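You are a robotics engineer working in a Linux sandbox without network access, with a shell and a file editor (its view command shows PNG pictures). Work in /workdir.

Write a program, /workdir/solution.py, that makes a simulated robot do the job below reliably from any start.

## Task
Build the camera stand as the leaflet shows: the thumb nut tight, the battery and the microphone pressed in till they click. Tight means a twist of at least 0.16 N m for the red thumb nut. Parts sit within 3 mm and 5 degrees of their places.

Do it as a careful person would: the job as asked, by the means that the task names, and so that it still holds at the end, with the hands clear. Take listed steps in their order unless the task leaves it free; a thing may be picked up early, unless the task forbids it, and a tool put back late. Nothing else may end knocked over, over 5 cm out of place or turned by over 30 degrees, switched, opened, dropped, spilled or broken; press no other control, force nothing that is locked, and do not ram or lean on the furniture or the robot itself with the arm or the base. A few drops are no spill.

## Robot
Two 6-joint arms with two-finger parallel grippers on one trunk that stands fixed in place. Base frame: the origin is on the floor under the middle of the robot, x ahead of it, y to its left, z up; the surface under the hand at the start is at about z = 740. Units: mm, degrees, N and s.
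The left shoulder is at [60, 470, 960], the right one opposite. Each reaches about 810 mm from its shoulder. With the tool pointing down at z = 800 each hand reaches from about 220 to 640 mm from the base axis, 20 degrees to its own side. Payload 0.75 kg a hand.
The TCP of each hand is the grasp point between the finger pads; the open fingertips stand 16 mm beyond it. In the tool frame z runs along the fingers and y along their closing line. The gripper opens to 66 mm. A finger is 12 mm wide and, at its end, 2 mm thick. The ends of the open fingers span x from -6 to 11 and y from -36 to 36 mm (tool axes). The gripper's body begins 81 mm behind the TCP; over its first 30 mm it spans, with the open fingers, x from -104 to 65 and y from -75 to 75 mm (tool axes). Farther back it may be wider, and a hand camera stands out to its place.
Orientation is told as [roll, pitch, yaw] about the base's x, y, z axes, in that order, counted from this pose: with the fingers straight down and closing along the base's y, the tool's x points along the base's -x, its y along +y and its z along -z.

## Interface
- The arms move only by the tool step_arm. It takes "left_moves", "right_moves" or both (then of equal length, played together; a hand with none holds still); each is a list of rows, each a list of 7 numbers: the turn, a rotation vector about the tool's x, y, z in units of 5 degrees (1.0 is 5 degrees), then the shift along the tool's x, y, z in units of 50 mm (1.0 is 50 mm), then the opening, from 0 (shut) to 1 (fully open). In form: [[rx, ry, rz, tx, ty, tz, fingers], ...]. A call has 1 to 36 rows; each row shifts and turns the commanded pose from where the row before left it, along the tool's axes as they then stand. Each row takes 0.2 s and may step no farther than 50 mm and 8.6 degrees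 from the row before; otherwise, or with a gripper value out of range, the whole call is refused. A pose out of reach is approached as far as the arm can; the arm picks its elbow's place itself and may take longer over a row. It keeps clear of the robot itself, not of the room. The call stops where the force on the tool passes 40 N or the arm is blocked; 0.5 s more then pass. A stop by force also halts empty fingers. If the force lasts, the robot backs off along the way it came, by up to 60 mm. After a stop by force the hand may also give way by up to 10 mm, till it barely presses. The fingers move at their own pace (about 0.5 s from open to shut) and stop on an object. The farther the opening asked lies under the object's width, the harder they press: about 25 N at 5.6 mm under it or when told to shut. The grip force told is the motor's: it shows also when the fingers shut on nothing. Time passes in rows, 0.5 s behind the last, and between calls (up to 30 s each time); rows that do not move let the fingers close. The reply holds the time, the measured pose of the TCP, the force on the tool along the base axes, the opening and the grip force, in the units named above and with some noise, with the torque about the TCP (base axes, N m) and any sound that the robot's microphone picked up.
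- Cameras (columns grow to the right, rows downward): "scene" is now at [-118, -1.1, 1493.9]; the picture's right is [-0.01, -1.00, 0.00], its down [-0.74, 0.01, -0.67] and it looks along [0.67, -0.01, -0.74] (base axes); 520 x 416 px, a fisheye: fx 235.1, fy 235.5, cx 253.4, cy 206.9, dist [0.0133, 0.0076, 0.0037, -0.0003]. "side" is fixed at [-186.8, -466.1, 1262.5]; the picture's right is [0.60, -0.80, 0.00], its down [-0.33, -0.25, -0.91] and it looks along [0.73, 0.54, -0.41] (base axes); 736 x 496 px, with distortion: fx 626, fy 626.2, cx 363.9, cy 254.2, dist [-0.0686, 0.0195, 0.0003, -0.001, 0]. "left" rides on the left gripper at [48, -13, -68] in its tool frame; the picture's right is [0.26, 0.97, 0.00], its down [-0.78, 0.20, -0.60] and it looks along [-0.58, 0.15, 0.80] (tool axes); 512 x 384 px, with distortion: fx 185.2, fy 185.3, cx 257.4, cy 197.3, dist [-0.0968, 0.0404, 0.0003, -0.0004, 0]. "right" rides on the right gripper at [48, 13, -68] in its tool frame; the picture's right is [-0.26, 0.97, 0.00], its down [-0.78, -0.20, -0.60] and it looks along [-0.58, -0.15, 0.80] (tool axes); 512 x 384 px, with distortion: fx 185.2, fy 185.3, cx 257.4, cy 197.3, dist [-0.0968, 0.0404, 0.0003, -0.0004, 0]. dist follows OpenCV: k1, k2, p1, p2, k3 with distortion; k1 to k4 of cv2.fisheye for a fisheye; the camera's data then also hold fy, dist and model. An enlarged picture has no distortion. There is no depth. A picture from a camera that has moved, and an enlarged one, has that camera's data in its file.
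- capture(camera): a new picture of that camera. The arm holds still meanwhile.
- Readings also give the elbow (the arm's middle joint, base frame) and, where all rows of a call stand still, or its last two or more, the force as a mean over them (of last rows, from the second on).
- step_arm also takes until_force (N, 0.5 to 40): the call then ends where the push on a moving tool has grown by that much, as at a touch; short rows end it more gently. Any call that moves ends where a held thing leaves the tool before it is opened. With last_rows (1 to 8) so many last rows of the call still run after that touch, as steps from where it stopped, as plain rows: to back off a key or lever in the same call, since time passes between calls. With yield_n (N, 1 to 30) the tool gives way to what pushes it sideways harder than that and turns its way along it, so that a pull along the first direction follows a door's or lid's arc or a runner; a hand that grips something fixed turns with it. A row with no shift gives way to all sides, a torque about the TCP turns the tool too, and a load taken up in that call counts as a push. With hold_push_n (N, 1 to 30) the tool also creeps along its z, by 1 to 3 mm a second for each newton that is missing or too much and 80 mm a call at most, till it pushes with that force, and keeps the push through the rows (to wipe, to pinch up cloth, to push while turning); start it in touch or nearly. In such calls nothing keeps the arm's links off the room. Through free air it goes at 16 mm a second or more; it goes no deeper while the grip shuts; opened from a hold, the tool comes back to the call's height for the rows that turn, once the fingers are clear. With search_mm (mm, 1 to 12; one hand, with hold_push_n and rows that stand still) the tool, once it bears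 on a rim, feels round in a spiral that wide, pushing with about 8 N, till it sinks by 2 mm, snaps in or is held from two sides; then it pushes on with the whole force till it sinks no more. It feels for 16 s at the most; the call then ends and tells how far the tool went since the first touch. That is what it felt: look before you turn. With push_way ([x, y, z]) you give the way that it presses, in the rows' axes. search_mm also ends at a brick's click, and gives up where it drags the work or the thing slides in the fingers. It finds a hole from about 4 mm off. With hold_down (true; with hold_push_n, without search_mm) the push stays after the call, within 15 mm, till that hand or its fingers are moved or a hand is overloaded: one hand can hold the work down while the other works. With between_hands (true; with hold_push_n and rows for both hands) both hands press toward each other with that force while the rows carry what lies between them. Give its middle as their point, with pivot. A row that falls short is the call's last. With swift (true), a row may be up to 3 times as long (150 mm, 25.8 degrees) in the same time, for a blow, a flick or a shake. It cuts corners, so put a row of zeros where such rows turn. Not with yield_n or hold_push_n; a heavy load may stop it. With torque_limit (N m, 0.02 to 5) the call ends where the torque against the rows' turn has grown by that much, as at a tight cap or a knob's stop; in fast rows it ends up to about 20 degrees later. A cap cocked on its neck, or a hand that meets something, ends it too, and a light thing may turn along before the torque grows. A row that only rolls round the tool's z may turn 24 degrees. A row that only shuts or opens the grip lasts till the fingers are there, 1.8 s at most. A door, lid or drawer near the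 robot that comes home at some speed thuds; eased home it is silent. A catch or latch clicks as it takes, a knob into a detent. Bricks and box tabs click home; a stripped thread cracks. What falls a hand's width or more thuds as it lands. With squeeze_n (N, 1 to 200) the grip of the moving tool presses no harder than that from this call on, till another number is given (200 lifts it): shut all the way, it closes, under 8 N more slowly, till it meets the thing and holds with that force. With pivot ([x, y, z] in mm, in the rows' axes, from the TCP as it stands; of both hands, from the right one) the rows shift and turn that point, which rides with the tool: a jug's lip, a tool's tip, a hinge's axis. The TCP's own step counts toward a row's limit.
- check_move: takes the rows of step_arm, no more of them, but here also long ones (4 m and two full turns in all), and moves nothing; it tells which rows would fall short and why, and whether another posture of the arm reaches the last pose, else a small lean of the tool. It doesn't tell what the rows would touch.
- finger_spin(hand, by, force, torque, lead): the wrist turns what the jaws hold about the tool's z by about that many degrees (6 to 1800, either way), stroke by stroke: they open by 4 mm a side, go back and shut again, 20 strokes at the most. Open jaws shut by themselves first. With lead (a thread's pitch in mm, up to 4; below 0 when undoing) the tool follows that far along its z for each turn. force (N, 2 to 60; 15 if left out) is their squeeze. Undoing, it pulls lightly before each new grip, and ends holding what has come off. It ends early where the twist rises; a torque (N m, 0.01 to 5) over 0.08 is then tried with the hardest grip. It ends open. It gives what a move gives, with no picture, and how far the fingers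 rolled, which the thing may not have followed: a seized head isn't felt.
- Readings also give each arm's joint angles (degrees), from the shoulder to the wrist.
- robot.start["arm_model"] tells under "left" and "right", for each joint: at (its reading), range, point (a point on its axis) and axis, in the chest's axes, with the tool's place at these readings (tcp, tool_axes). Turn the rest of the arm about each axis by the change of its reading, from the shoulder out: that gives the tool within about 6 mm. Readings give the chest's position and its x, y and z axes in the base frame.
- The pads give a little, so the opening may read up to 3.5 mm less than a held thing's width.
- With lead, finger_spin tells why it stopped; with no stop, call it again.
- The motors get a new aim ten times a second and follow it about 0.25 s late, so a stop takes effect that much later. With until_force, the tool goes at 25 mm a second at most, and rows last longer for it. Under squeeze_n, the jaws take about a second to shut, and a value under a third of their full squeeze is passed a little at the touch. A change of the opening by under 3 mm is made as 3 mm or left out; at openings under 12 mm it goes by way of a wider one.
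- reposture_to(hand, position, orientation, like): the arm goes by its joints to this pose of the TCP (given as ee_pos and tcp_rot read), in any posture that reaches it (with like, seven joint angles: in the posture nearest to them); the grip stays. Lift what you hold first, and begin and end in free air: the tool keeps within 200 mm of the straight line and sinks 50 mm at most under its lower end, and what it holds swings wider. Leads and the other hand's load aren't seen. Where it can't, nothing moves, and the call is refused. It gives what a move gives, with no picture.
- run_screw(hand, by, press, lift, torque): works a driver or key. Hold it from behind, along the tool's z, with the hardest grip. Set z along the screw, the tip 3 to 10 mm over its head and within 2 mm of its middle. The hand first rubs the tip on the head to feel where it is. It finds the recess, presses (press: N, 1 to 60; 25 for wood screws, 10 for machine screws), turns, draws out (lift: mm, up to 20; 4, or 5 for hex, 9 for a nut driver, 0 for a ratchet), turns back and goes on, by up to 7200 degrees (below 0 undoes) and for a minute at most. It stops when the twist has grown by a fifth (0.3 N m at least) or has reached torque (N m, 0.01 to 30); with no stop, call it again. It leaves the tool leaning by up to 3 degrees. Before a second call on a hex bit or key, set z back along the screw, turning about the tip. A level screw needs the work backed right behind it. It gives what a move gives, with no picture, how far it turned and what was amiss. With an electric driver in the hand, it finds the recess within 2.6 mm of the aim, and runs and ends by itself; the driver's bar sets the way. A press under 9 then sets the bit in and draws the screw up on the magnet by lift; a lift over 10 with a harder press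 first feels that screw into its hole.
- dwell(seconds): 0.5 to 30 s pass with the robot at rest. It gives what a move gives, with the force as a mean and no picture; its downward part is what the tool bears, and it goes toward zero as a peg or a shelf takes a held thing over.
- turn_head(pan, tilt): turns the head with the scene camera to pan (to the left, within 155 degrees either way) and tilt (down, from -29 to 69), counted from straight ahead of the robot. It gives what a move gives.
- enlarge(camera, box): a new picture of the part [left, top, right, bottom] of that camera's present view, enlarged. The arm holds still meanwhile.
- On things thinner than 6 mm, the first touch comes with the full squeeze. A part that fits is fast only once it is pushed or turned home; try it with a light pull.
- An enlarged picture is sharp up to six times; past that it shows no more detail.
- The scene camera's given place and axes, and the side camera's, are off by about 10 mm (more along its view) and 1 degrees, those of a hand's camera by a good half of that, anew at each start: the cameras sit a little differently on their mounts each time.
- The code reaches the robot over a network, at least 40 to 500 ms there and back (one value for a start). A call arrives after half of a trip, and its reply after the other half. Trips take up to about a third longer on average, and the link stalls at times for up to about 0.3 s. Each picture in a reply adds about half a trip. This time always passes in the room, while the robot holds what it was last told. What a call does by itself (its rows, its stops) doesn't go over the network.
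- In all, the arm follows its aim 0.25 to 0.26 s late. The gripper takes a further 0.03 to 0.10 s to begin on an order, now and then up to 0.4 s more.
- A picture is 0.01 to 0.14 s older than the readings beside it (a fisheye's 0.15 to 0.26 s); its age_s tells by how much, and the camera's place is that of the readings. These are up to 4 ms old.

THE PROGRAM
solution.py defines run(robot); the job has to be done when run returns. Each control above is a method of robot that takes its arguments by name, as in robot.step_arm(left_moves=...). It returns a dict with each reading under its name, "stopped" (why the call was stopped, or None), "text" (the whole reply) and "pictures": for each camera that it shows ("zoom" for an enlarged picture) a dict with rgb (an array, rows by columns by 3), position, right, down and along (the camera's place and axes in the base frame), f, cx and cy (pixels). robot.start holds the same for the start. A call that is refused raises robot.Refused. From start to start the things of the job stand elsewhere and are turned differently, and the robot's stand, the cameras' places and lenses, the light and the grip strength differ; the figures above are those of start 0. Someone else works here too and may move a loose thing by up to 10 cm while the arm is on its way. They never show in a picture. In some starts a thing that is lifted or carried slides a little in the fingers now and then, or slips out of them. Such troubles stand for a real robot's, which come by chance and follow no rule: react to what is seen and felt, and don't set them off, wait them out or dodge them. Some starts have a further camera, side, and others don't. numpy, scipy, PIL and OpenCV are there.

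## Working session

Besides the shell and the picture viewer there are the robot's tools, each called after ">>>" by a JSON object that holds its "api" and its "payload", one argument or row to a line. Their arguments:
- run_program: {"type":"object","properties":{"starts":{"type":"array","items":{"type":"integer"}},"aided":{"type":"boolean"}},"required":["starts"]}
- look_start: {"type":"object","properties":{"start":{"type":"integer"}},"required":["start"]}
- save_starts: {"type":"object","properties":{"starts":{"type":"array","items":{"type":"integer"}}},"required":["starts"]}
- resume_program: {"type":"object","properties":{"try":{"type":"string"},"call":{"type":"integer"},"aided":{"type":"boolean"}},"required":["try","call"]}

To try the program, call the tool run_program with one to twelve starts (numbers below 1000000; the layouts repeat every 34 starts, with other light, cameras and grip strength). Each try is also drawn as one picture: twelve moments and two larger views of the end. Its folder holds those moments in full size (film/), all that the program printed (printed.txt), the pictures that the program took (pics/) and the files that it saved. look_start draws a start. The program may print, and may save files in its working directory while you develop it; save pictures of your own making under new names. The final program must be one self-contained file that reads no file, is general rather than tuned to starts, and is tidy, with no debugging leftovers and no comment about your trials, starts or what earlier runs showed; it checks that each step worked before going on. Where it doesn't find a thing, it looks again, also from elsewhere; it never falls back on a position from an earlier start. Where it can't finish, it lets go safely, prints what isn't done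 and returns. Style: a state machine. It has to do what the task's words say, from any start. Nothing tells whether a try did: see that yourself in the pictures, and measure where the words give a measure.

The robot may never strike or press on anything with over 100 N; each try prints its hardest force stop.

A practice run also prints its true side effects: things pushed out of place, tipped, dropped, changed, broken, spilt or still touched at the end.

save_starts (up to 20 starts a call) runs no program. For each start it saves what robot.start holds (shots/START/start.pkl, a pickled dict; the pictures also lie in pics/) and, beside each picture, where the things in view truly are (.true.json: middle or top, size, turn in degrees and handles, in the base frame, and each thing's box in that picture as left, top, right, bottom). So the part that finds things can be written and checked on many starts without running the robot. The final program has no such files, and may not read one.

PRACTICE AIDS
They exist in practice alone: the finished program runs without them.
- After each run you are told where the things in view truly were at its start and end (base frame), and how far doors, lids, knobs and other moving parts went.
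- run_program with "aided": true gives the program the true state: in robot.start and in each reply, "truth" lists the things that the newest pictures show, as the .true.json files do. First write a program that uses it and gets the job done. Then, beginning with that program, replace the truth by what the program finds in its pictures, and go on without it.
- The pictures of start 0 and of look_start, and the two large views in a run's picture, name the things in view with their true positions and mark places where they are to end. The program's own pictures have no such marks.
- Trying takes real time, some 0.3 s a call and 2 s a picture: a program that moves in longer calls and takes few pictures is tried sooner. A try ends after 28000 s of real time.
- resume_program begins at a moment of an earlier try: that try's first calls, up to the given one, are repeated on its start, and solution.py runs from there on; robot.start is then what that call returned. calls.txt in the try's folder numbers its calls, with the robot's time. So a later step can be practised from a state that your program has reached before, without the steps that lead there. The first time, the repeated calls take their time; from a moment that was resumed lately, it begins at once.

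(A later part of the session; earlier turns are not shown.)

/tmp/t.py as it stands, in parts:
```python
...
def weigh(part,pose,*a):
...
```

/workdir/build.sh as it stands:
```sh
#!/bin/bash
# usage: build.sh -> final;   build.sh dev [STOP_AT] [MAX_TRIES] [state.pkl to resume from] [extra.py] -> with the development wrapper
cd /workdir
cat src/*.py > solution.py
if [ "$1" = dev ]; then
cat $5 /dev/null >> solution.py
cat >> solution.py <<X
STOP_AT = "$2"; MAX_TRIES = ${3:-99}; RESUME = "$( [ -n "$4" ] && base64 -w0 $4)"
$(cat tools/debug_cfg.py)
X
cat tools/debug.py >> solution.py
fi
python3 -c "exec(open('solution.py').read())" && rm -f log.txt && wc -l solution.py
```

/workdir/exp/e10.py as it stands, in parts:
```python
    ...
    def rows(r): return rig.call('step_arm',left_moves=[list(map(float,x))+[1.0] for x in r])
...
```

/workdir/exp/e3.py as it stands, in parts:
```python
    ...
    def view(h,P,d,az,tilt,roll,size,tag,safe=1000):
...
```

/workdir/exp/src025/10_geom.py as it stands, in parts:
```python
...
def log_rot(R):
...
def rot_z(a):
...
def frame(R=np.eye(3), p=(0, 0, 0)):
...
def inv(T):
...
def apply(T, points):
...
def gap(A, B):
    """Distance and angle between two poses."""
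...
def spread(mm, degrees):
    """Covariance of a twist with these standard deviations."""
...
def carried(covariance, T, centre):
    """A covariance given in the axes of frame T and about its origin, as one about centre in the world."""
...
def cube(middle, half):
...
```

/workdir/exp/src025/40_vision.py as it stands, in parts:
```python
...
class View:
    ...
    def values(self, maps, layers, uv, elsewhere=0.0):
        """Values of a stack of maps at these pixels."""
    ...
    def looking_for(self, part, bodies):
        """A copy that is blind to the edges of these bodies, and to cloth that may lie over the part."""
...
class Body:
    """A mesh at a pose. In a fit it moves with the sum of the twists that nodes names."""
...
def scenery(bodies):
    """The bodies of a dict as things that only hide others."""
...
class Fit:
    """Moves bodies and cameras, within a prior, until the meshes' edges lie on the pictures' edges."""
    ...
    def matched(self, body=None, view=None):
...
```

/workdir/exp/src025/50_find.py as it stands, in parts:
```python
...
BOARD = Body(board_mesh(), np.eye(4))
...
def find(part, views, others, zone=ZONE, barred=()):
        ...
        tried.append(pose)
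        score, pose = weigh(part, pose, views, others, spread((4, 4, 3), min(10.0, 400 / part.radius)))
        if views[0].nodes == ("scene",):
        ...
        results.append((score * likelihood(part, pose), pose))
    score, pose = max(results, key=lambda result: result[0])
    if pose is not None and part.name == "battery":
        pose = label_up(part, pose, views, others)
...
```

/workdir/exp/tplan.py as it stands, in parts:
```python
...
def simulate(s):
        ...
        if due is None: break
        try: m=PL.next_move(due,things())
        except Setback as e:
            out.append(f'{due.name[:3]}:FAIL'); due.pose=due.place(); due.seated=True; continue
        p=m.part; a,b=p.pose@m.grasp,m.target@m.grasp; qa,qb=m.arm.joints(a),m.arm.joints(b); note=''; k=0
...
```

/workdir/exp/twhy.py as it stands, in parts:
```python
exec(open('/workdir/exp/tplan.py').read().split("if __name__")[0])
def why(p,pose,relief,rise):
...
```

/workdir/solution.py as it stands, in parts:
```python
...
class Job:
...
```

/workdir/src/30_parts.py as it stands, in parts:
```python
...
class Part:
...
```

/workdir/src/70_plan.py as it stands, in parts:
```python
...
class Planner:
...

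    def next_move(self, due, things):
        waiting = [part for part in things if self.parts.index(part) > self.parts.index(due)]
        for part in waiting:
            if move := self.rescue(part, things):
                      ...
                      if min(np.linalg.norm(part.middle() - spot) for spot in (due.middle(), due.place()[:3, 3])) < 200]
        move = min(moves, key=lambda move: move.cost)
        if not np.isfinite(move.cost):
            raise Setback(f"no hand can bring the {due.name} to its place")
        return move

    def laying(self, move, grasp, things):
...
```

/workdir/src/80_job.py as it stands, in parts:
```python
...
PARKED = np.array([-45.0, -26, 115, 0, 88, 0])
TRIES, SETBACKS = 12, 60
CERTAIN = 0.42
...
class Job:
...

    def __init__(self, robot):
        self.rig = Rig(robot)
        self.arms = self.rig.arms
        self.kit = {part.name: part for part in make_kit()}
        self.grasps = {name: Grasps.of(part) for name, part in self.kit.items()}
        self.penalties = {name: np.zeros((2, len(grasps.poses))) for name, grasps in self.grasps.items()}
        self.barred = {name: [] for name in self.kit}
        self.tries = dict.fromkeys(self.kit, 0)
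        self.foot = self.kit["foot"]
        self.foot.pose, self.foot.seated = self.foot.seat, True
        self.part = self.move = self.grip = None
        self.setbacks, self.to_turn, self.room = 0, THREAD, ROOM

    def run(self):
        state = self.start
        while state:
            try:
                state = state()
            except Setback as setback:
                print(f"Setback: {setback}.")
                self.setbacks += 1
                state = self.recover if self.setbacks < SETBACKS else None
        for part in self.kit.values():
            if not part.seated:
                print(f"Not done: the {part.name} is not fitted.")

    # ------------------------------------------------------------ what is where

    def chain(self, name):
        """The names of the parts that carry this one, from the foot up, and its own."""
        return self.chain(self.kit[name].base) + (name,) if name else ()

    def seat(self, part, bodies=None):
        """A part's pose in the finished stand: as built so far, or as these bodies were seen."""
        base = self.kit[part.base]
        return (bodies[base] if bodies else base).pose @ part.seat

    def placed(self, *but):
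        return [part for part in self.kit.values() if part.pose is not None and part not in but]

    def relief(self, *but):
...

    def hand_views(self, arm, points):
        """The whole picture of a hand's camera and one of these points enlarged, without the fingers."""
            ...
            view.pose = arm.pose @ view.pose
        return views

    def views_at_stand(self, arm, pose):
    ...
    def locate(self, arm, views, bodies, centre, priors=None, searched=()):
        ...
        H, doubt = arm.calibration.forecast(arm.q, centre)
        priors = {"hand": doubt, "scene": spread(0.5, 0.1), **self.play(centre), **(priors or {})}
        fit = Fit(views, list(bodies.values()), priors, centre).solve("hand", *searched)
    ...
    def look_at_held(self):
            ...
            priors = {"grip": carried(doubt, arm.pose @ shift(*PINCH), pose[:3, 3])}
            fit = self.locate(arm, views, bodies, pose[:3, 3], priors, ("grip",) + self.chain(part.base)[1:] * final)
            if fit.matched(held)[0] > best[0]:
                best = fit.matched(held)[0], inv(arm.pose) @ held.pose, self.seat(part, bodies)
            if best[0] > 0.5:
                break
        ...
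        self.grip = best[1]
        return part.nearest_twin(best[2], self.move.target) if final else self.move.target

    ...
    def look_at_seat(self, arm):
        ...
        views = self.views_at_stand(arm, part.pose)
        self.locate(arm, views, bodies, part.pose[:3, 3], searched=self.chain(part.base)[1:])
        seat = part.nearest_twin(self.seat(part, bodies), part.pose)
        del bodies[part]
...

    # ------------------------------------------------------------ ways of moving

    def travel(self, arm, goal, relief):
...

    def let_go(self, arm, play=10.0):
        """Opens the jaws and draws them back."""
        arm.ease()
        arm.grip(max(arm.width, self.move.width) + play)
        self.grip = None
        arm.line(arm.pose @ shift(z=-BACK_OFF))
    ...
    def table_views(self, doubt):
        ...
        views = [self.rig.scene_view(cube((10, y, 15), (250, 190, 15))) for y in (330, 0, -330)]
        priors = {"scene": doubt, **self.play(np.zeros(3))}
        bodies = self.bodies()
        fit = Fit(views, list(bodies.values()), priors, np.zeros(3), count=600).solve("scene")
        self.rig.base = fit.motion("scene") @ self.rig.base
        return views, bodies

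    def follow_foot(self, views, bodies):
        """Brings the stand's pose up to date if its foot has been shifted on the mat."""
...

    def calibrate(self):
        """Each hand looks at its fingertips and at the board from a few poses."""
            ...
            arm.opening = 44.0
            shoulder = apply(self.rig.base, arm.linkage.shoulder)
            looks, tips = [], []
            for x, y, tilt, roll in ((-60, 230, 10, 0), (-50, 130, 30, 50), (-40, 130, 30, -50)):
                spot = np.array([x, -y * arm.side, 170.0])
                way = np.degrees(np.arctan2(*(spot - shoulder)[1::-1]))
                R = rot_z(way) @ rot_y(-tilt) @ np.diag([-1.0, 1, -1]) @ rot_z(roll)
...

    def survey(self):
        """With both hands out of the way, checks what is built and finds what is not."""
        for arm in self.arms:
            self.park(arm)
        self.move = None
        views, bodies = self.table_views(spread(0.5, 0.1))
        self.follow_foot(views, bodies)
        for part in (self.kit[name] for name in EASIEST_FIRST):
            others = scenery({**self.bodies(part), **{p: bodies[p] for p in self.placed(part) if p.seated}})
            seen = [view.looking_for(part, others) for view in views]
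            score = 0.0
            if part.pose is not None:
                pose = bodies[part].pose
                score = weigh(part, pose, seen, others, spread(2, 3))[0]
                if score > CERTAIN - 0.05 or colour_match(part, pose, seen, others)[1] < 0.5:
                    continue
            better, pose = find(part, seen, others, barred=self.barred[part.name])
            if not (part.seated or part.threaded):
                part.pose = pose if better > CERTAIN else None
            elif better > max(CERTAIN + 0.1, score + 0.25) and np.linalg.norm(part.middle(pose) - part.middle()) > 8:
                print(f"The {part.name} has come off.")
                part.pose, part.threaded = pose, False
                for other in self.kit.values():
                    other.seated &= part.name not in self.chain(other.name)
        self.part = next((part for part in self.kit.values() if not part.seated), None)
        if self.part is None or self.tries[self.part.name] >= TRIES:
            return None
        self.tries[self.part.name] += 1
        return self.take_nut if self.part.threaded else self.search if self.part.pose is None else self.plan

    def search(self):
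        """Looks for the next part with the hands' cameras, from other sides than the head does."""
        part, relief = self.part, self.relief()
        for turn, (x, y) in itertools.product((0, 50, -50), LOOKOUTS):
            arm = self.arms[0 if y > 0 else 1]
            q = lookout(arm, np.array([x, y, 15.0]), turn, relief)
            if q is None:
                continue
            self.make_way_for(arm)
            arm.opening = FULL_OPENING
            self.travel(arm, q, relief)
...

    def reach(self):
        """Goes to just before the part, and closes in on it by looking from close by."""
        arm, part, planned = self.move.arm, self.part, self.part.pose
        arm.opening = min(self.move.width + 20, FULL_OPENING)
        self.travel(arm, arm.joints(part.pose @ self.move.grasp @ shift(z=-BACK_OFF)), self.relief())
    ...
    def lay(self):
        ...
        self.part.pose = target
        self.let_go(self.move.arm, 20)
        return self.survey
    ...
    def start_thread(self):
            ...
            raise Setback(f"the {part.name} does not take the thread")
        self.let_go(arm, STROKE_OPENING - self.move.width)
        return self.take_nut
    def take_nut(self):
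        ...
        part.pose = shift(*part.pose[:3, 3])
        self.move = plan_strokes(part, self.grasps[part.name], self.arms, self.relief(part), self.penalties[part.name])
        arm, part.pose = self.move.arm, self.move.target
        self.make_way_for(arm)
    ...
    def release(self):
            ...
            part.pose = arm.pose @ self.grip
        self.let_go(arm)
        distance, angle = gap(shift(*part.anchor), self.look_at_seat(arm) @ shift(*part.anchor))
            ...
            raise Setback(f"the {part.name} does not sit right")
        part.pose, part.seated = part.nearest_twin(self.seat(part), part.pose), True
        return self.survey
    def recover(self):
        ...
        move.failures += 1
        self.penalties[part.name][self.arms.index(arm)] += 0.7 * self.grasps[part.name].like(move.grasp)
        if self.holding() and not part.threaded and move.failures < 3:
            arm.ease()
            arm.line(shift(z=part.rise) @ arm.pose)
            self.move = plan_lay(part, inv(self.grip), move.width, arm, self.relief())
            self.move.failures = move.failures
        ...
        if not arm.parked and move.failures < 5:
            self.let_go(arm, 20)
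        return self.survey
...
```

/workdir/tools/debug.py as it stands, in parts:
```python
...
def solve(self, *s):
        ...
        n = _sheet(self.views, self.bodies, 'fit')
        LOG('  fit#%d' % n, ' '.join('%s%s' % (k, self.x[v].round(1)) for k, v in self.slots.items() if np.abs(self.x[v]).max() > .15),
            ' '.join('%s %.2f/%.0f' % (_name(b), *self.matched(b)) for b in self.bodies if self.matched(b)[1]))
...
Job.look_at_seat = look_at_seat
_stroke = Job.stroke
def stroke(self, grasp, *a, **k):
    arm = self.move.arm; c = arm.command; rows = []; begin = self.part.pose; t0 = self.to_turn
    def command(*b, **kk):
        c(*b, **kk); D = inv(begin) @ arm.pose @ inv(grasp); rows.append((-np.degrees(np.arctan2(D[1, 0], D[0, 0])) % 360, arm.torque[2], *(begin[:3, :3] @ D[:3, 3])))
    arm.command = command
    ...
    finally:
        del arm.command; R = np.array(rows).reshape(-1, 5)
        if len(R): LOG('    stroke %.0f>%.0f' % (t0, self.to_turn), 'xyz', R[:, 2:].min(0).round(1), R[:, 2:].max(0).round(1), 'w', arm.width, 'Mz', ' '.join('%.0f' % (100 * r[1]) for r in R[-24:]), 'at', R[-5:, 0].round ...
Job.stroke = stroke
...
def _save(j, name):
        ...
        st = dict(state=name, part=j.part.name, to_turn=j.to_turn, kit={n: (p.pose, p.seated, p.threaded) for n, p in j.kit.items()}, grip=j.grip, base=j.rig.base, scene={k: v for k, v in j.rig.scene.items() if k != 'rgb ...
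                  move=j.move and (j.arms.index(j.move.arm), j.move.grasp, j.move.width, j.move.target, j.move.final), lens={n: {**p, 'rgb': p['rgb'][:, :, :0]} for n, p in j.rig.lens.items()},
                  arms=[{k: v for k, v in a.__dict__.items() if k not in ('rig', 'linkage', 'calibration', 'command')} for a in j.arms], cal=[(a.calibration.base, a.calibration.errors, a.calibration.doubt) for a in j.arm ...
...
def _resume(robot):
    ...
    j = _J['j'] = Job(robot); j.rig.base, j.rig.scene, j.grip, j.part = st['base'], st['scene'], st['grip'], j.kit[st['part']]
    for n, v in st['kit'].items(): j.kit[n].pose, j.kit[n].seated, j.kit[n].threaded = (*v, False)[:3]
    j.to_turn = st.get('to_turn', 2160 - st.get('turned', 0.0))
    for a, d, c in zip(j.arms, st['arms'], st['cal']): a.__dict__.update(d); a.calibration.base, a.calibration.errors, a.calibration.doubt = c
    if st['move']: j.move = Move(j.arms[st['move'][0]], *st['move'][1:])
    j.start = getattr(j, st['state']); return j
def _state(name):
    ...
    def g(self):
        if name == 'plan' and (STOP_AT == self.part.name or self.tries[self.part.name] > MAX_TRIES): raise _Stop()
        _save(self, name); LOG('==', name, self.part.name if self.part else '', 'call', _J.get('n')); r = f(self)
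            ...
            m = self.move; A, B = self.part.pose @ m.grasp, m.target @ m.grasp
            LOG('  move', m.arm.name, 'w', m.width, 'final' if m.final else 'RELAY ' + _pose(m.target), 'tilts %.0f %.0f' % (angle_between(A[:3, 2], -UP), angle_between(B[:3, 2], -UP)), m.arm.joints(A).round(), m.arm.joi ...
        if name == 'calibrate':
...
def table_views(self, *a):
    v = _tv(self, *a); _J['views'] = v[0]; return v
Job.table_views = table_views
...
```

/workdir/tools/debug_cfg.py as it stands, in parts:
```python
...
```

```bash
cd /workdir && python3 - <<'E'
import re
s=open('src/80_job.py').read()
def rep(a,b,n=1):
    global s
    assert s.count(a)>=1,a
    if n: assert s.count(a)==n,(a,s.count(a))
    s=s.replace(a,b)
rep("TRIES, SETBACKS = 12, 60","TRIES, SETBACKS = 16, 80")
i=s.index("    def __init__(self, robot):"); j=s.index("    def hand_views(")
s=s[:i]+'''    def __init__(self, robot):
        self.rig = Rig(robot)
        self.arms = self.rig.arms
        self.kit = make_kit()
        self.parts = list(self.kit.values())
        self.planner = Planner(self.parts, self.arms)
        self.barred = {part: [] for part in self.parts}
        self.tries = dict.fromkeys(self.parts, 0)
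        self.foot = self.parts[0]
        self.foot.pose, self.foot.seated = self.foot.seat, True
        self.part = self.move = self.grip = None
        self.setbacks, self.to_turn = 0, THREAD

    def run(self):
        state = self.start
        while state:
            try:
                state = state()
            except (Setback, np.linalg.LinAlgError) as setback:
                print(f"Setback: {setback}.")
                self.setbacks += 1
                state = self.recover if self.setbacks < SETBACKS + 5 else None
        for part in self.parts:
            if not part.seated:
                print(f"Not done: the {part.name} is not fitted.")

    # ------------------------------------------------------------ what is where

    def things(self, *but):
        """The poses of the parts that have been found, by part."""
        return {part: part.pose for part in self.parts if part.pose is not None and part not in but}

    def relief(self, *but):
        return Relief(self.things(*but), self.move.room if self.move else ROOM)

    def bodies(self, *but):
        """The board and the parts; in a fit, those of the stand move with what carries them."""
        return {None: BOARD, **{part: Body(part.mesh, pose, part.chain() if part.seated else (), part.seated)
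                                for part, pose in self.things(*but).items()}}

    def stand_play(self, centre):
        return {part: carried(part.play, part.pose, centre) for part in self.parts if part.seated}

'''+s[j:]
rep("**self.play(centre)","**self.stand_play(centre)")
rep("**self.play(np.zeros(3))","**self.stand_play(np.zeros(3))")
rep('("grip",) + self.chain(part.base)[1:] * final)','("grip",) + part.chain()[1:-1] * final)')
rep('''                best = fit.matched(held)[0], inv(arm.pose) @ held.pose, self.seat(part, bodies)
''','''                target = bodies[part.base].pose @ part.seat if final else self.move.target
                best = fit.matched(held)[0], inv(arm.pose) @ held.pose, target
''')
rep("return part.nearest_twin(best[2], self.move.target) if final else self.move.target","return part.nearest_twin(best[2], self.move.target)")
rep("searched=self.chain(part.base)[1:])","searched=part.chain()[1:-1])")
rep("part.nearest_twin(self.seat(part, bodies), part.pose)","part.nearest_twin(bodies[part.base].pose @ part.seat, part.pose)")
rep('''    def let_go(self, arm, play=10.0):
        """Opens the jaws and draws them back."""
        arm.ease()
        arm.grip(max(arm.width, self.move.width) + play)
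''','''    def opening(self, tool):
        """How wide the jaws can be round the part, at this pose of the tool."""
        play = self.relief(self.part).play(tool[None], self.move.width)[0]
        return min(self.move.width + max(play, PLAYS[0]), FULL_OPENING)

    def let_go(self, arm):
        """Opens the jaws and draws them back."""
        arm.ease()
        arm.grip(max(arm.width + 4, self.opening(arm.pose)))
''')
i=s.index("    def follow_foot("); j=s.index("    def calibrate(")
s=s[:i]+'''    def follow_foot(self, views):
        """Brings the stand's pose up to date if its foot has been shifted on the mat."""
        foot, best = self.foot, (0.0, self.foot.pose)
        for mm, degrees in ((2, 1), (12, 8), (45, 12)):
            bodies, prior = self.bodies(), {foot: spread((mm, mm, 0.05), (0.05, 0.05, degrees))}
            score = Fit(views, list(bodies.values()), prior, foot.middle()).solve(foot, foot).matched(bodies[foot])[0]
            if score > best[0] + 0.08:
                best = score, bodies[foot].pose
            if best[0] > 0.55:
                break
        distance, angle = gap(foot.pose, best[1])
        if distance > 1.5 or angle > 0.6:
            motion = frame(rot_z(log_rot(best[1][:3, :3])[2]), best[1][:3, 3] * [1, 1, 0]) @ inv(foot.pose)
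            for part in self.parts:
                if part.seated or part.threaded:
                    part.pose = motion @ part.pose

'''+s[j:]
i=s.index("    def survey("); j=s.index("    def reach(")
s=s[:i]+'''    def survey(self):
        """With both hands out of the way, checks what is built and finds what is not."""
        for arm in self.arms:
            self.park(arm)
        self.move = None
        views = self.table_views(spread(0.5, 0.1))
        self.follow_foot(views)
        for name in EASIEST_FIRST:
            self.track(self.kit[name], views)
        waiting = [part for part in self.parts if not part.seated]
        if not waiting or self.tries[waiting[0]] >= TRIES or self.setbacks >= SETBACKS:
            return None
        self.part = next((part for part in waiting if part.pose is None and not self.tries[part]), waiting[0])
        return self.take_nut if self.part.threaded else self.search if self.part.pose is None else self.plan

    def search(self):
        """Looks for a part with the hands' cameras, from other sides than the head does."""
        part, relief = self.part, self.relief()
        spots = LOOKOUTS if part.pose is None else [part.middle()[:2]] + LOOKOUTS
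        self.tries[part] += 1
        for turn, (x, y) in itertools.product((0, 50, -50), spots):
            arm = self.arms[0 if y > 0 else 1]
            q = lookout(arm, np.array([x, y, 15.0]), turn, relief)
            if q is None:
                continue
            self.make_way_for(arm)
            arm.opening = FULL_OPENING
            self.travel(arm, q, relief)
            views, bodies = self.hand_views(arm, cube((x, y, 15), (90, 90, 15))), self.bodies(part)
            self.locate(arm, views, bodies, np.array([x, y, 15.0]))
            others = scenery(bodies)
            score, pose = find(part, [views[1].looking_for(part, others)], others, barred=self.barred[part])
            if score > CERTAIN:
                part.pose = pose
                return self.survey
        self.barred[part].clear()
        self.tries[part] += TRIES // 3
        raise Setback(f"the {part.name} is not to be seen")

    # ------------------------------------------------------------ states: moving a part

    def plan(self):
        """Chooses the next pick and place; where there is none, the part that is due gets a closer look."""
        self.tries[self.part] += 1
        self.move = self.planner.next_move(self.part, self.things())
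        if self.move is None:
            print(f"No hand can bring the {self.part.name} to its place from where it seems to lie.")
            return self.search
        self.part = self.move.part
        self.make_way_for(self.move.arm)
        return self.reach

'''+s[j:]
rep('''    # ------------------------------------------------------------ ways of moving
''','''    def track(self, part, views):
        """Checks by the head camera's views that a part is where it was, and else looks for it all over."""
        others = scenery(self.bodies(part))
        views, score = [view.looking_for(part, others) for view in views], 0.0
        if part.pose is not None:
            score = weigh(part, part.pose, views, others, spread(2, 3))[0]
            if score > CERTAIN - 0.05 or colour_match(part, part.pose, views, others)[1] < 0.5:
                return
        better, pose = find(part, views, others, barred=self.barred[part])
        if not (part.seated or part.threaded):
            part.pose = pose if better > CERTAIN else None
        elif better > max(CERTAIN + 0.1, score + 0.25) and np.linalg.norm(part.middle(pose) - part.middle()) > 8:
            print(f"The {part.name} has come off.")
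            part.pose, part.threaded = pose, False
            for other in self.parts:
                other.seated &= part not in other.chain()

    # ------------------------------------------------------------ ways of moving
''')
rep('''        bodies = self.bodies()
        fit = Fit(views, list(bodies.values()), priors, np.zeros(3), count=600).solve("scene")
''','''        fit = Fit(views, list(self.bodies().values()), priors, np.zeros(3), count=600).solve("scene")
''')
rep("        return views, bodies\n","        return views\n")
rep("arm.opening = min(self.move.width + 20, FULL_OPENING)","arm.opening = self.opening(part.pose @ self.move.grasp)")
rep("self.barred[part.name]","self.barred[part]",0)
rep("self.let_go(self.move.arm, 20)","self.let_go(self.move.arm)")
rep("self.let_go(arm, STROKE_OPENING - self.move.width)","self.let_go(arm)")
rep("        self.move = plan_strokes(part, self.grasps[part.name], self.arms, self.relief(part), self.penalties[part.name])\n",
    "        self.tries[part] += 1\n        self.move = self.planner.strokes(part, self.things())\n")
rep("part.pose, part.seated = part.nearest_twin(self.seat(part), part.pose), True","part.pose, part.seated = part.place(), True")
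rep("        self.penalties[part.name][self.arms.index(arm)] += 0.7 * self.grasps[part.name].like(move.grasp)\n","        self.planner.blame(move)\n")
rep("plan_lay(part, inv(self.grip), move.width, arm, self.relief())","self.planner.laying(move, inv(self.grip), self.things(part))")
rep("self.let_go(arm, 20)","self.let_go(arm)")
rep("shoulder = apply(self.rig.base, arm.linkage.shoulder)\n            looks","looks")
rep("(spot - shoulder)","(spot - arm.shoulder)")
open('src/80_job.py','w').write(s)
s=open('src/70_plan.py').read()
rep('''        move = min(moves, key=lambda move: move.cost)
        if not np.isfinite(move.cost):
            raise Setback(f"no hand can bring the {due.name} to its place")
        return move
''','''        move = min(moves, key=lambda move: move.cost)
        return move if np.isfinite(move.cost) else None
''')
rep('''    def next_move(self, due, things):
''','''    def next_move(self, due, things):
        """The best move toward fitting the part that is due, or None."""
''')
open('src/70_plan.py','w').write(s)
s=open('tools/debug.py').read()
rep("' '.join('%s%s' % (k, self.x[v].round(1))","' '.join('%s%s' % (getattr(k, 'name', k)[:5], self.x[v].round(1))")
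rep("j.move.target, j.move.final), lens","j.move.target, j.move.final, j.move.room), lens")
rep("j.move = Move(j.arms[st['move'][0]], *st['move'][1:])","j.move = Move(j.part, j.arms[st['move'][0]], *(tuple(st['move'][1:]) + (ROOM,))[:5])")
rep("self.tries[self.part.name] > MAX_TRIES","self.tries[self.part] >= MAX_TRIES")
rep("LOG('  move', m.arm.name,","LOG('  move', m.part.name, m.arm.name, 'cost %.1f' % m.cost, 'snug' * (m.room == SNUG),")
rep("_J['views'] = v[0]","_J['views'] = v")
rep("    for n, v in st['kit'].items(): j.kit[n].pose, j.kit[n].seated, j.kit[n].threaded = (*v, False)[:3]\n","    for n, v in st['kit'].items(): j.kit[n].pose, j.kit[n].seated, j.kit[n].threaded = (*v, False)[:3]\n    for p in j.parts:\n        if p.seated: p.pose = p.place()\n")
open('tools/debug.py','w').write(s)
s=open('exp/tplan.py').read()
rep('''        try: m=PL.next_move(due,things())
        except Setback as e:
''','''        m=PL.next_move(due,things())
        if m is None:
''')
open('exp/tplan.py','w').write(s)
E
cat /tmp/t.py; cat exp/tfind.py; cat exp/cache.py; cat tools/dev.py; ls runs/025* | head -30
```

```text
exec(open('/workdir/exp/tfind.py').read().split("if __name__")[0].replace("ok=find_board(w)","ok=find_board(w,[BOARD])"))
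_w=weigh
def weigh(part,pose,*a):
    r=_w(part,pose,*a); print('    ',part.middle(pose).round(),'t%.0f'%angle_between(pose[:3,2],UP),'->',part.middle(r[1]).round(),'t%.0f'%angle_between(r[1][:3,2],UP),'%.2f'%r[0],'lik %.2f'%likelihood(part,r[1])); return r
ims=[]
for s,n in ((0,'thumb nut'),(5,'ring light'),(1,'camera')):
    V,f,ok=load(s); kit=make_kit(); p=kit[n]; others=[BOARD,Body(kit['foot'].mesh,np.eye(4),fitted=False)]
    q,T=find(p,[v.looking_for(p,others) for v in V],others); print(s,n,q,p.middle(T))
    for v in V:
        u=v.project(p.middle(T)).astype(int)
        if v.shows(u): im=np.pad(overlay(v,[Body(p.mesh,T)],gamma=.8,scale=3),((200,200),(200,200),(0,0))); ims.append(im[3*u[1]:3*u[1]+400,3*u[0]:3*u[0]+400])
sheet(ims,4)
exec(open('/workdir/tools/dev.py').read())
NAME={'battery':'orange battery','column':'square column','arm':'black arm','thumb nut':'red thumb nut','counterweight':'steel counterweight','ring light':'ring light','camera':'blue camera','microphone':'microphone'}
def load(s):
    L=pickle.load(open(glob.glob(f'runs/01[02]_start{s}/log.pkl')[0],'rb'))
    w=View(L[0]['pic'],told(L[0]['pic'])); ok=find_board(w); fix=w.pose@inv(told(L[0]['pic']))
    V=[View(l['pic'],fix@told(l['pic']),('scene',)) for l in L[1:]]
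    f=Fit(V,[BOARD],{'scene':spread(4,.4)},np.zeros(3),count=600).solve('scene')
    return V,f,ok
if __name__=='__main__':
  ims=[]
  for s in map(int,sys.argv[1:]):
    t0=time.time(); V,f,ok=load(s); TR=truth(s); B=np.array(TR['project board']['centre'])*[1,1,0]+[0,0,740]
    out=f'{s:2d} {f.matched()[0]:.2f} |'; kit={p.name:p for p in make_kit()}; others=[BOARD]
    for n in ('column','ring light','arm','camera','battery','thumb nut','microphone','counterweight'):
        p=kit[n]
        if p.name=='column': q,T=weigh(p,shift(*COLUMN_HOLDER,MAT),V,others,spread(1,1.5))
        else: q,T=find(p,[v.looking_for(p,others) for v in V],others)
        t=TR[NAME[p.name]]
        if T is None: out+=f' {p.name[:3]} NONE |'; continue
        c=apply(T,(p.corners.min(0)+p.corners.max(0))/2); e=np.linalg.norm(c+B-t['centre']); tilt=angle_between(T[:3,2],UP)
        out+=f' {p.name[:3]} {q:.2f} e{e:.0f}{"!!" if e>10 else ""}'+(f' t{tilt:.0f}/{t["tilt"]}' if abs(tilt-t['tilt'])>5 else '')
        if q>.3: others.append(Body(p.mesh,T,fitted=False))
    print(out,f'{time.time()-t0:.0f}s',flush=True)
    ims+=[overlay(v,others,gamma=.8) for v in V]
  sheet(ims[:12],6,scale=.6)
exec(open('/workdir/exp/tfind.py').read().split("if __name__")[0].replace("ok=find_board(w)","ok=find_board(w,[BOARD])"))
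os.makedirs('exp/poses',exist_ok=True)
for s in map(int,sys.argv[1:]):
    V,f,ok=load(s); TR=truth(s); B=np.array(TR['project board']['centre'])*[1,1,0]+[0,0,740]
    kit={p.name:p for p in make_kit()}; others=[BOARD,Body(kit['foot'].mesh,np.eye(4),fitted=False),Body(kit['column'].mesh,shift(*COLUMN_HOLDER,MAT),fitted=False)]; R={}
    for n in EASIEST_FIRST[1:]:
        p=kit[n]; c=np.array(TR[NAME[n]]['centre'])-B; r=110 if n=='arm' else 40
        q,T=find(p,[v.looking_for(p,others) for v in V],others,zone=(c[0]-r,c[0]+r,c[1]-r,c[1]+r))
        if T is not None:
            e=np.linalg.norm(apply(T,(p.corners.min(0)+p.corners.max(0))/2)-c)
            if e<10: R[n]=T; others.append(Body(p.mesh,T,fitted=False))
    print(s,[n for n in EASIEST_FIRST[1:] if n not in R],flush=True)
    pickle.dump(R,open(f'exp/poses/{s}.pkl','wb'))
import sys,glob,pickle,json,time,os
sys.path.insert(0,'/workdir/tools')
from sheet import sheet
from truth import truth
for _f in sorted(glob.glob('/workdir/src/*.py')): exec(compile(open(_f).read(),_f,'exec'))
np.set_printoptions(precision=2,suppress=True,linewidth=170)
def told(p):
    R=np.c_[p['right'],p['down'],p['along']]; U,_,V=np.linalg.svd(R); return frame(U@V,p['position'])
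def pinhole(p):
    if 'dist' not in p: return p
    K=np.array([[p['f'],0,p['cx']-.5],[0,p['fy'],p['cy']-.5],[0,0,1]]); N=K.copy(); N[0,0]=N[1,1]=175
    h,w=p['rgb'].shape[:2]
    m=cv2.initUndistortRectifyMap(K,np.array(p['dist']),None,N,(w,h),cv2.CV_32FC1)
    q=dict(p); q['rgb']=cv2.remap(p['rgb'],*m,cv2.INTER_CUBIC); q['f']=175; q.pop('dist'); return q
def overlay(v,bodies,gamma=0.6,scale=1,col=(255,0,255),crop=None):
    im=(255*(v.rgb/255.)**gamma).astype(np.uint8)
    e=cv2.morphologyEx(v.hidden,cv2.MORPH_GRADIENT,np.ones((2,2),np.uint8)); im[e>0]=(0,255,255)
    if scale!=1: im=cv2.resize(im,None,fx=scale,fy=scale,interpolation=cv2.INTER_CUBIC)
    for b in bodies:
        o=Outline(v,b,bodies,np.zeros(3),5000)
        for u in (o.uv+.5)*scale-.5:
            im[int(round(u[1])),int(round(u[0]))]=col
    return im
def plot(panels,W=1400,H=170,out='/tmp/a.png'):
    ims=[]
    for series in panels:
        im=np.full((H,W,3),255,np.uint8); lo=min(np.min(s) for s in series); hi=max(np.max(s) for s in series)+1e-6
        Y=lambda v:H-8-(v-lo)/(hi-lo)*(H-16)
        cv2.line(im,(0,int(Y(0))),(W,int(Y(0))),(200,200,200)); cv2.line(im,(0,H-1),(W,H-1),(0,0,0))
        for s,c in zip(series,((220,0,0),(0,0,220),(0,150,0),(0,0,0),(200,0,200))):
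            p=np.c_[np.linspace(50,W-5,len(s)),Y(np.array(s))].astype(np.int32); cv2.polylines(im,[p],False,c,1,cv2.LINE_AA)
        cv2.putText(im,'%.2f'%hi,(0,14),0,.45,(0,0,0)); cv2.putText(im,'%.2f'%lo,(0,H-6),0,.45,(0,0,0)); ims.append(im)
    cv2.imwrite(out,np.vstack(ims))
runs/025_start0:
calls.txt
film
film.png
log.txt
o
pics
printed.txt
s
solution.py

runs/025_start1:
calls.txt
film
film.png
log.txt
o
pics
printed.txt
s
solution.py

runs/025_start6:
calls.txt
film
film.png
log.txt
o
pics
printed.txt
```

```bash
cd /workdir && export OMP_NUM_THREADS=1 && python3 - <<'E'
s=open('src/80_job.py').read()
a="            part.pose = pose if better > CERTAIN else None\n"
assert a in s
s=s.replace(a,"            part.pose = pose if better > max(CERTAIN, score) else part.pose\n")
open('src/80_job.py','w').write(s)
s=open('exp/tfind.py').read()
s=s.replace("ok=find_board(w);","ok=find_board(w,[BOARD]);").replace("kit={p.name:p for p in make_kit()}; others=[BOARD]","kit=make_kit(); others=[BOARD,Body(kit['foot'].mesh,np.eye(4),fitted=False)]")
open('exp/tfind.py','w').write(s)
E
python3 /tmp/t.py
```

```text
     [ 177. -195.    9.] t0 -> [ 175. -196.   10.] t40 0.48 lik 0.85
     [ 173. -195.   15.] t90 -> [ 171. -195.   16.] t55 0.59 lik 0.85
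     [ 173. -195.   15.] t90 -> [ 172. -195.   15.] t121 0.52 lik 0.55
     [ 173. -195.   15.] t90 -> [ 171. -195.   16.] t55 0.60 lik 0.85
     [ 173. -195.   15.] t90 -> [ 171. -195.   14.] t91 0.49 lik 0.55
     [ 173. -195.   15.] t90 -> [ 171. -194.   15.] t105 0.43 lik 0.55
0 thumb nut 0.5083134058534599 [ 172.63 -195.52   14.16]
     [ 174. -299.   14.] t0 -> [ 172. -299.   15.] t6 0.80 lik 1.00
     [ 150. -280.   23.] t0 -> [ 150. -296.   28.] t2 0.57 lik 1.00
     [ 150. -317.   23.] t0 -> [ 153. -297.   25.] t2 0.56 lik 1.00
5 ring light 0.8010398295091316 [ 165.72 -298.16   21.09]
     [129.  51.  37.] t0 -> [129.  52.  37.] t0 0.50 lik 1.00
     [129.  51.  30.] t90 -> [132.  54.  32.] t96 0.21 lik 1.00
     [156.  56.  15.] t180 -> [154.  58.  15.] t174 0.27 lik 0.85
     [161.  40.  29.] t36 -> [155.  55.  27.] t43 0.27 lik 0.85
     [145.  61.  38.] t36 -> [146.  59.  39.] t42 0.15 lik 0.85
     [140.  51.  34.] t54 -> [138.  53.  35.] t57 0.29 lik 0.89
     [135.  51.  30.] t90 -> [134.  54.  32.] t83 0.22 lik 1.00
     [135.  51.  34.] t54 -> [134.  53.  33.] t18 0.34 lik 0.97
     [145.  72.  38.] t36 -> [147.  64.  39.] t41 0.14 lik 0.85
     [113.  45.  38.] t36 -> [110.  45.  34.] t38 0.21 lik 0.86
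     [113.  56.  39.] t90 -> [115.  59.  39.] t77 0.20 lik 1.00
     [156.  67.  15.] t180 -> [155.  70.  16.] t173 0.20 lik 0.85
1 camera 0.4971603854354189 [128.82  51.78  37.02]
```

```bash
cd /workdir && export OMP_NUM_THREADS=1 && python3 - <<'E'
s=open('src/50_find.py').read()
a=s[s.index("        score, pose = weigh(part, pose, views, others, spread((4, 4, 3)"):s.index("    score, pose = max(results, key=lambda result: result[0])\n    if pose is not None")]
b='''        turn = min(10.0, 400 / part.radius)
        for lean in (turn, 1.0)[:1 + (likelihood(part, pose) == 1)]:
            score, fitted = weigh(part, pose, views, others, spread((4, 4, 3), (lean, lean, turn)))
            if views[0].nodes == ("scene",):
                fitted = set_down(part, fitted, views[0].pose[:3, 3])
            results.append((score * likelihood(part, fitted), fitted))
'''
s=s.replace(a,b)
open('src/50_find.py','w').write(s)
E
python3 /tmp/t.py | head -12
```

```text
     [ 177. -195.    9.] t0 -> [ 175. -196.   10.] t40 0.48 lik 0.85
     [ 177. -195.    9.] t0 -> [ 178. -196.   10.] t0 0.72 lik 1.00
     [ 173. -195.   15.] t90 -> [ 171. -195.   16.] t55 0.59 lik 0.85
     [ 173. -195.   15.] t90 -> [ 172. -195.   15.] t121 0.52 lik 0.55
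     [ 173. -195.   15.] t90 -> [ 171. -195.   16.] t55 0.60 lik 0.85
     [ 173. -195.   15.] t90 -> [ 171. -195.   14.] t91 0.49 lik 0.55
     [ 173. -195.   15.] t90 -> [ 171. -194.   15.] t105 0.43 lik 0.55
0 thumb nut 0.7150625881403062 [ 178.8  -196.59    9.01]
     [ 174. -299.   14.] t0 -> [ 172. -299.   15.] t6 0.80 lik 1.00
     [ 174. -299.   14.] t0 -> [ 169. -298.   15.] t2 0.69 lik 1.00
     [ 150. -280.   23.] t0 -> [ 150. -296.   28.] t2 0.57 lik 1.00
     [ 150. -280.   23.] t0 -> [ 149. -296.   29.] t2 0.56 lik 1.00
```

View /tmp/a.png

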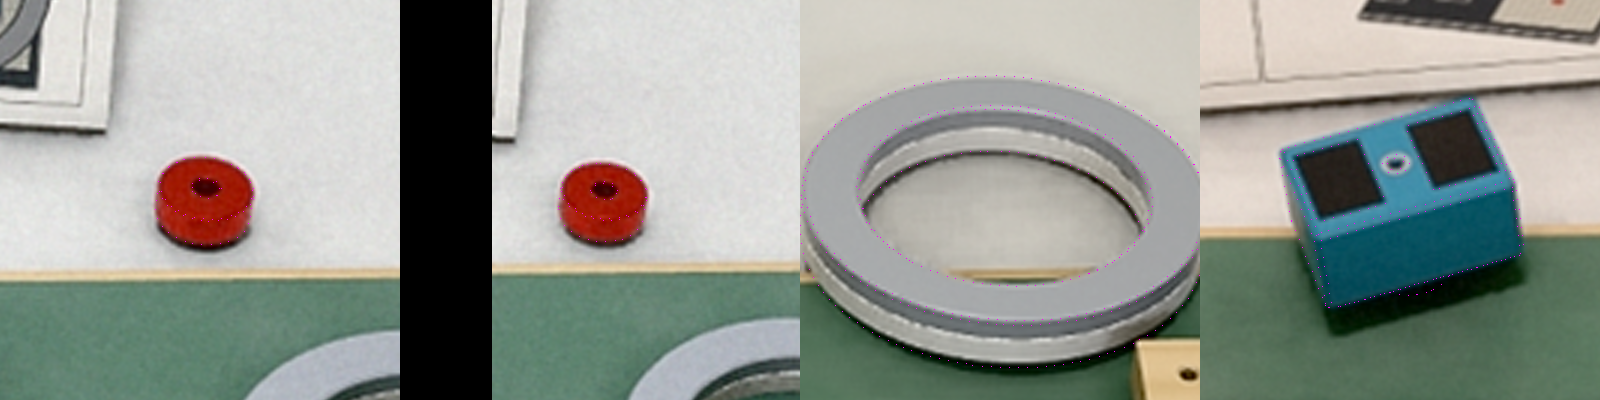

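```bash
cd /workdir && export OMP_NUM_THREADS=1 && python3 - <<'E'
s=open('tools/debug.py').read()
a="        c(*b, **kk); D = inv(begin) @ arm.pose @ inv(grasp); rows.append("
assert a in s
s=s.replace(a,"        c(*b, **kk); _RAW.append(dict(n=_J['stroke'], to_turn=self.to_turn, F=arm.force, M=arm.torque, q=arm.q, rest=arm.rest, pose=arm.pose, told=arm.told, grasp=grasp, begin=begin, side=arm.side, w=arm.width))\n        D = inv(begin) @ arm.pose @ inv(grasp); rows.append(")
s=s.replace("_stroke = Job.stroke\n","_stroke = Job.stroke; _RAW = []\n")
s=s.replace("begin = self.part.pose; t0 = self.to_turn\n","begin = self.part.pose; t0 = self.to_turn; _J['stroke'] = _J.get('stroke', 0) + 1\n")
s=s.replace("        del arm.command; R = np.array(rows).reshape(-1, 5)\n","        del arm.command; R = np.array(rows).reshape(-1, 5); pickle.dump(_RAW, open('raw.pkl', 'wb'))\n")
open('tools/debug.py','w').write(s)
E
./build.sh dev none 5 && python3 -m pyflakes solution.py 2>/dev/null | head
```

```text
2383 solution.py
```

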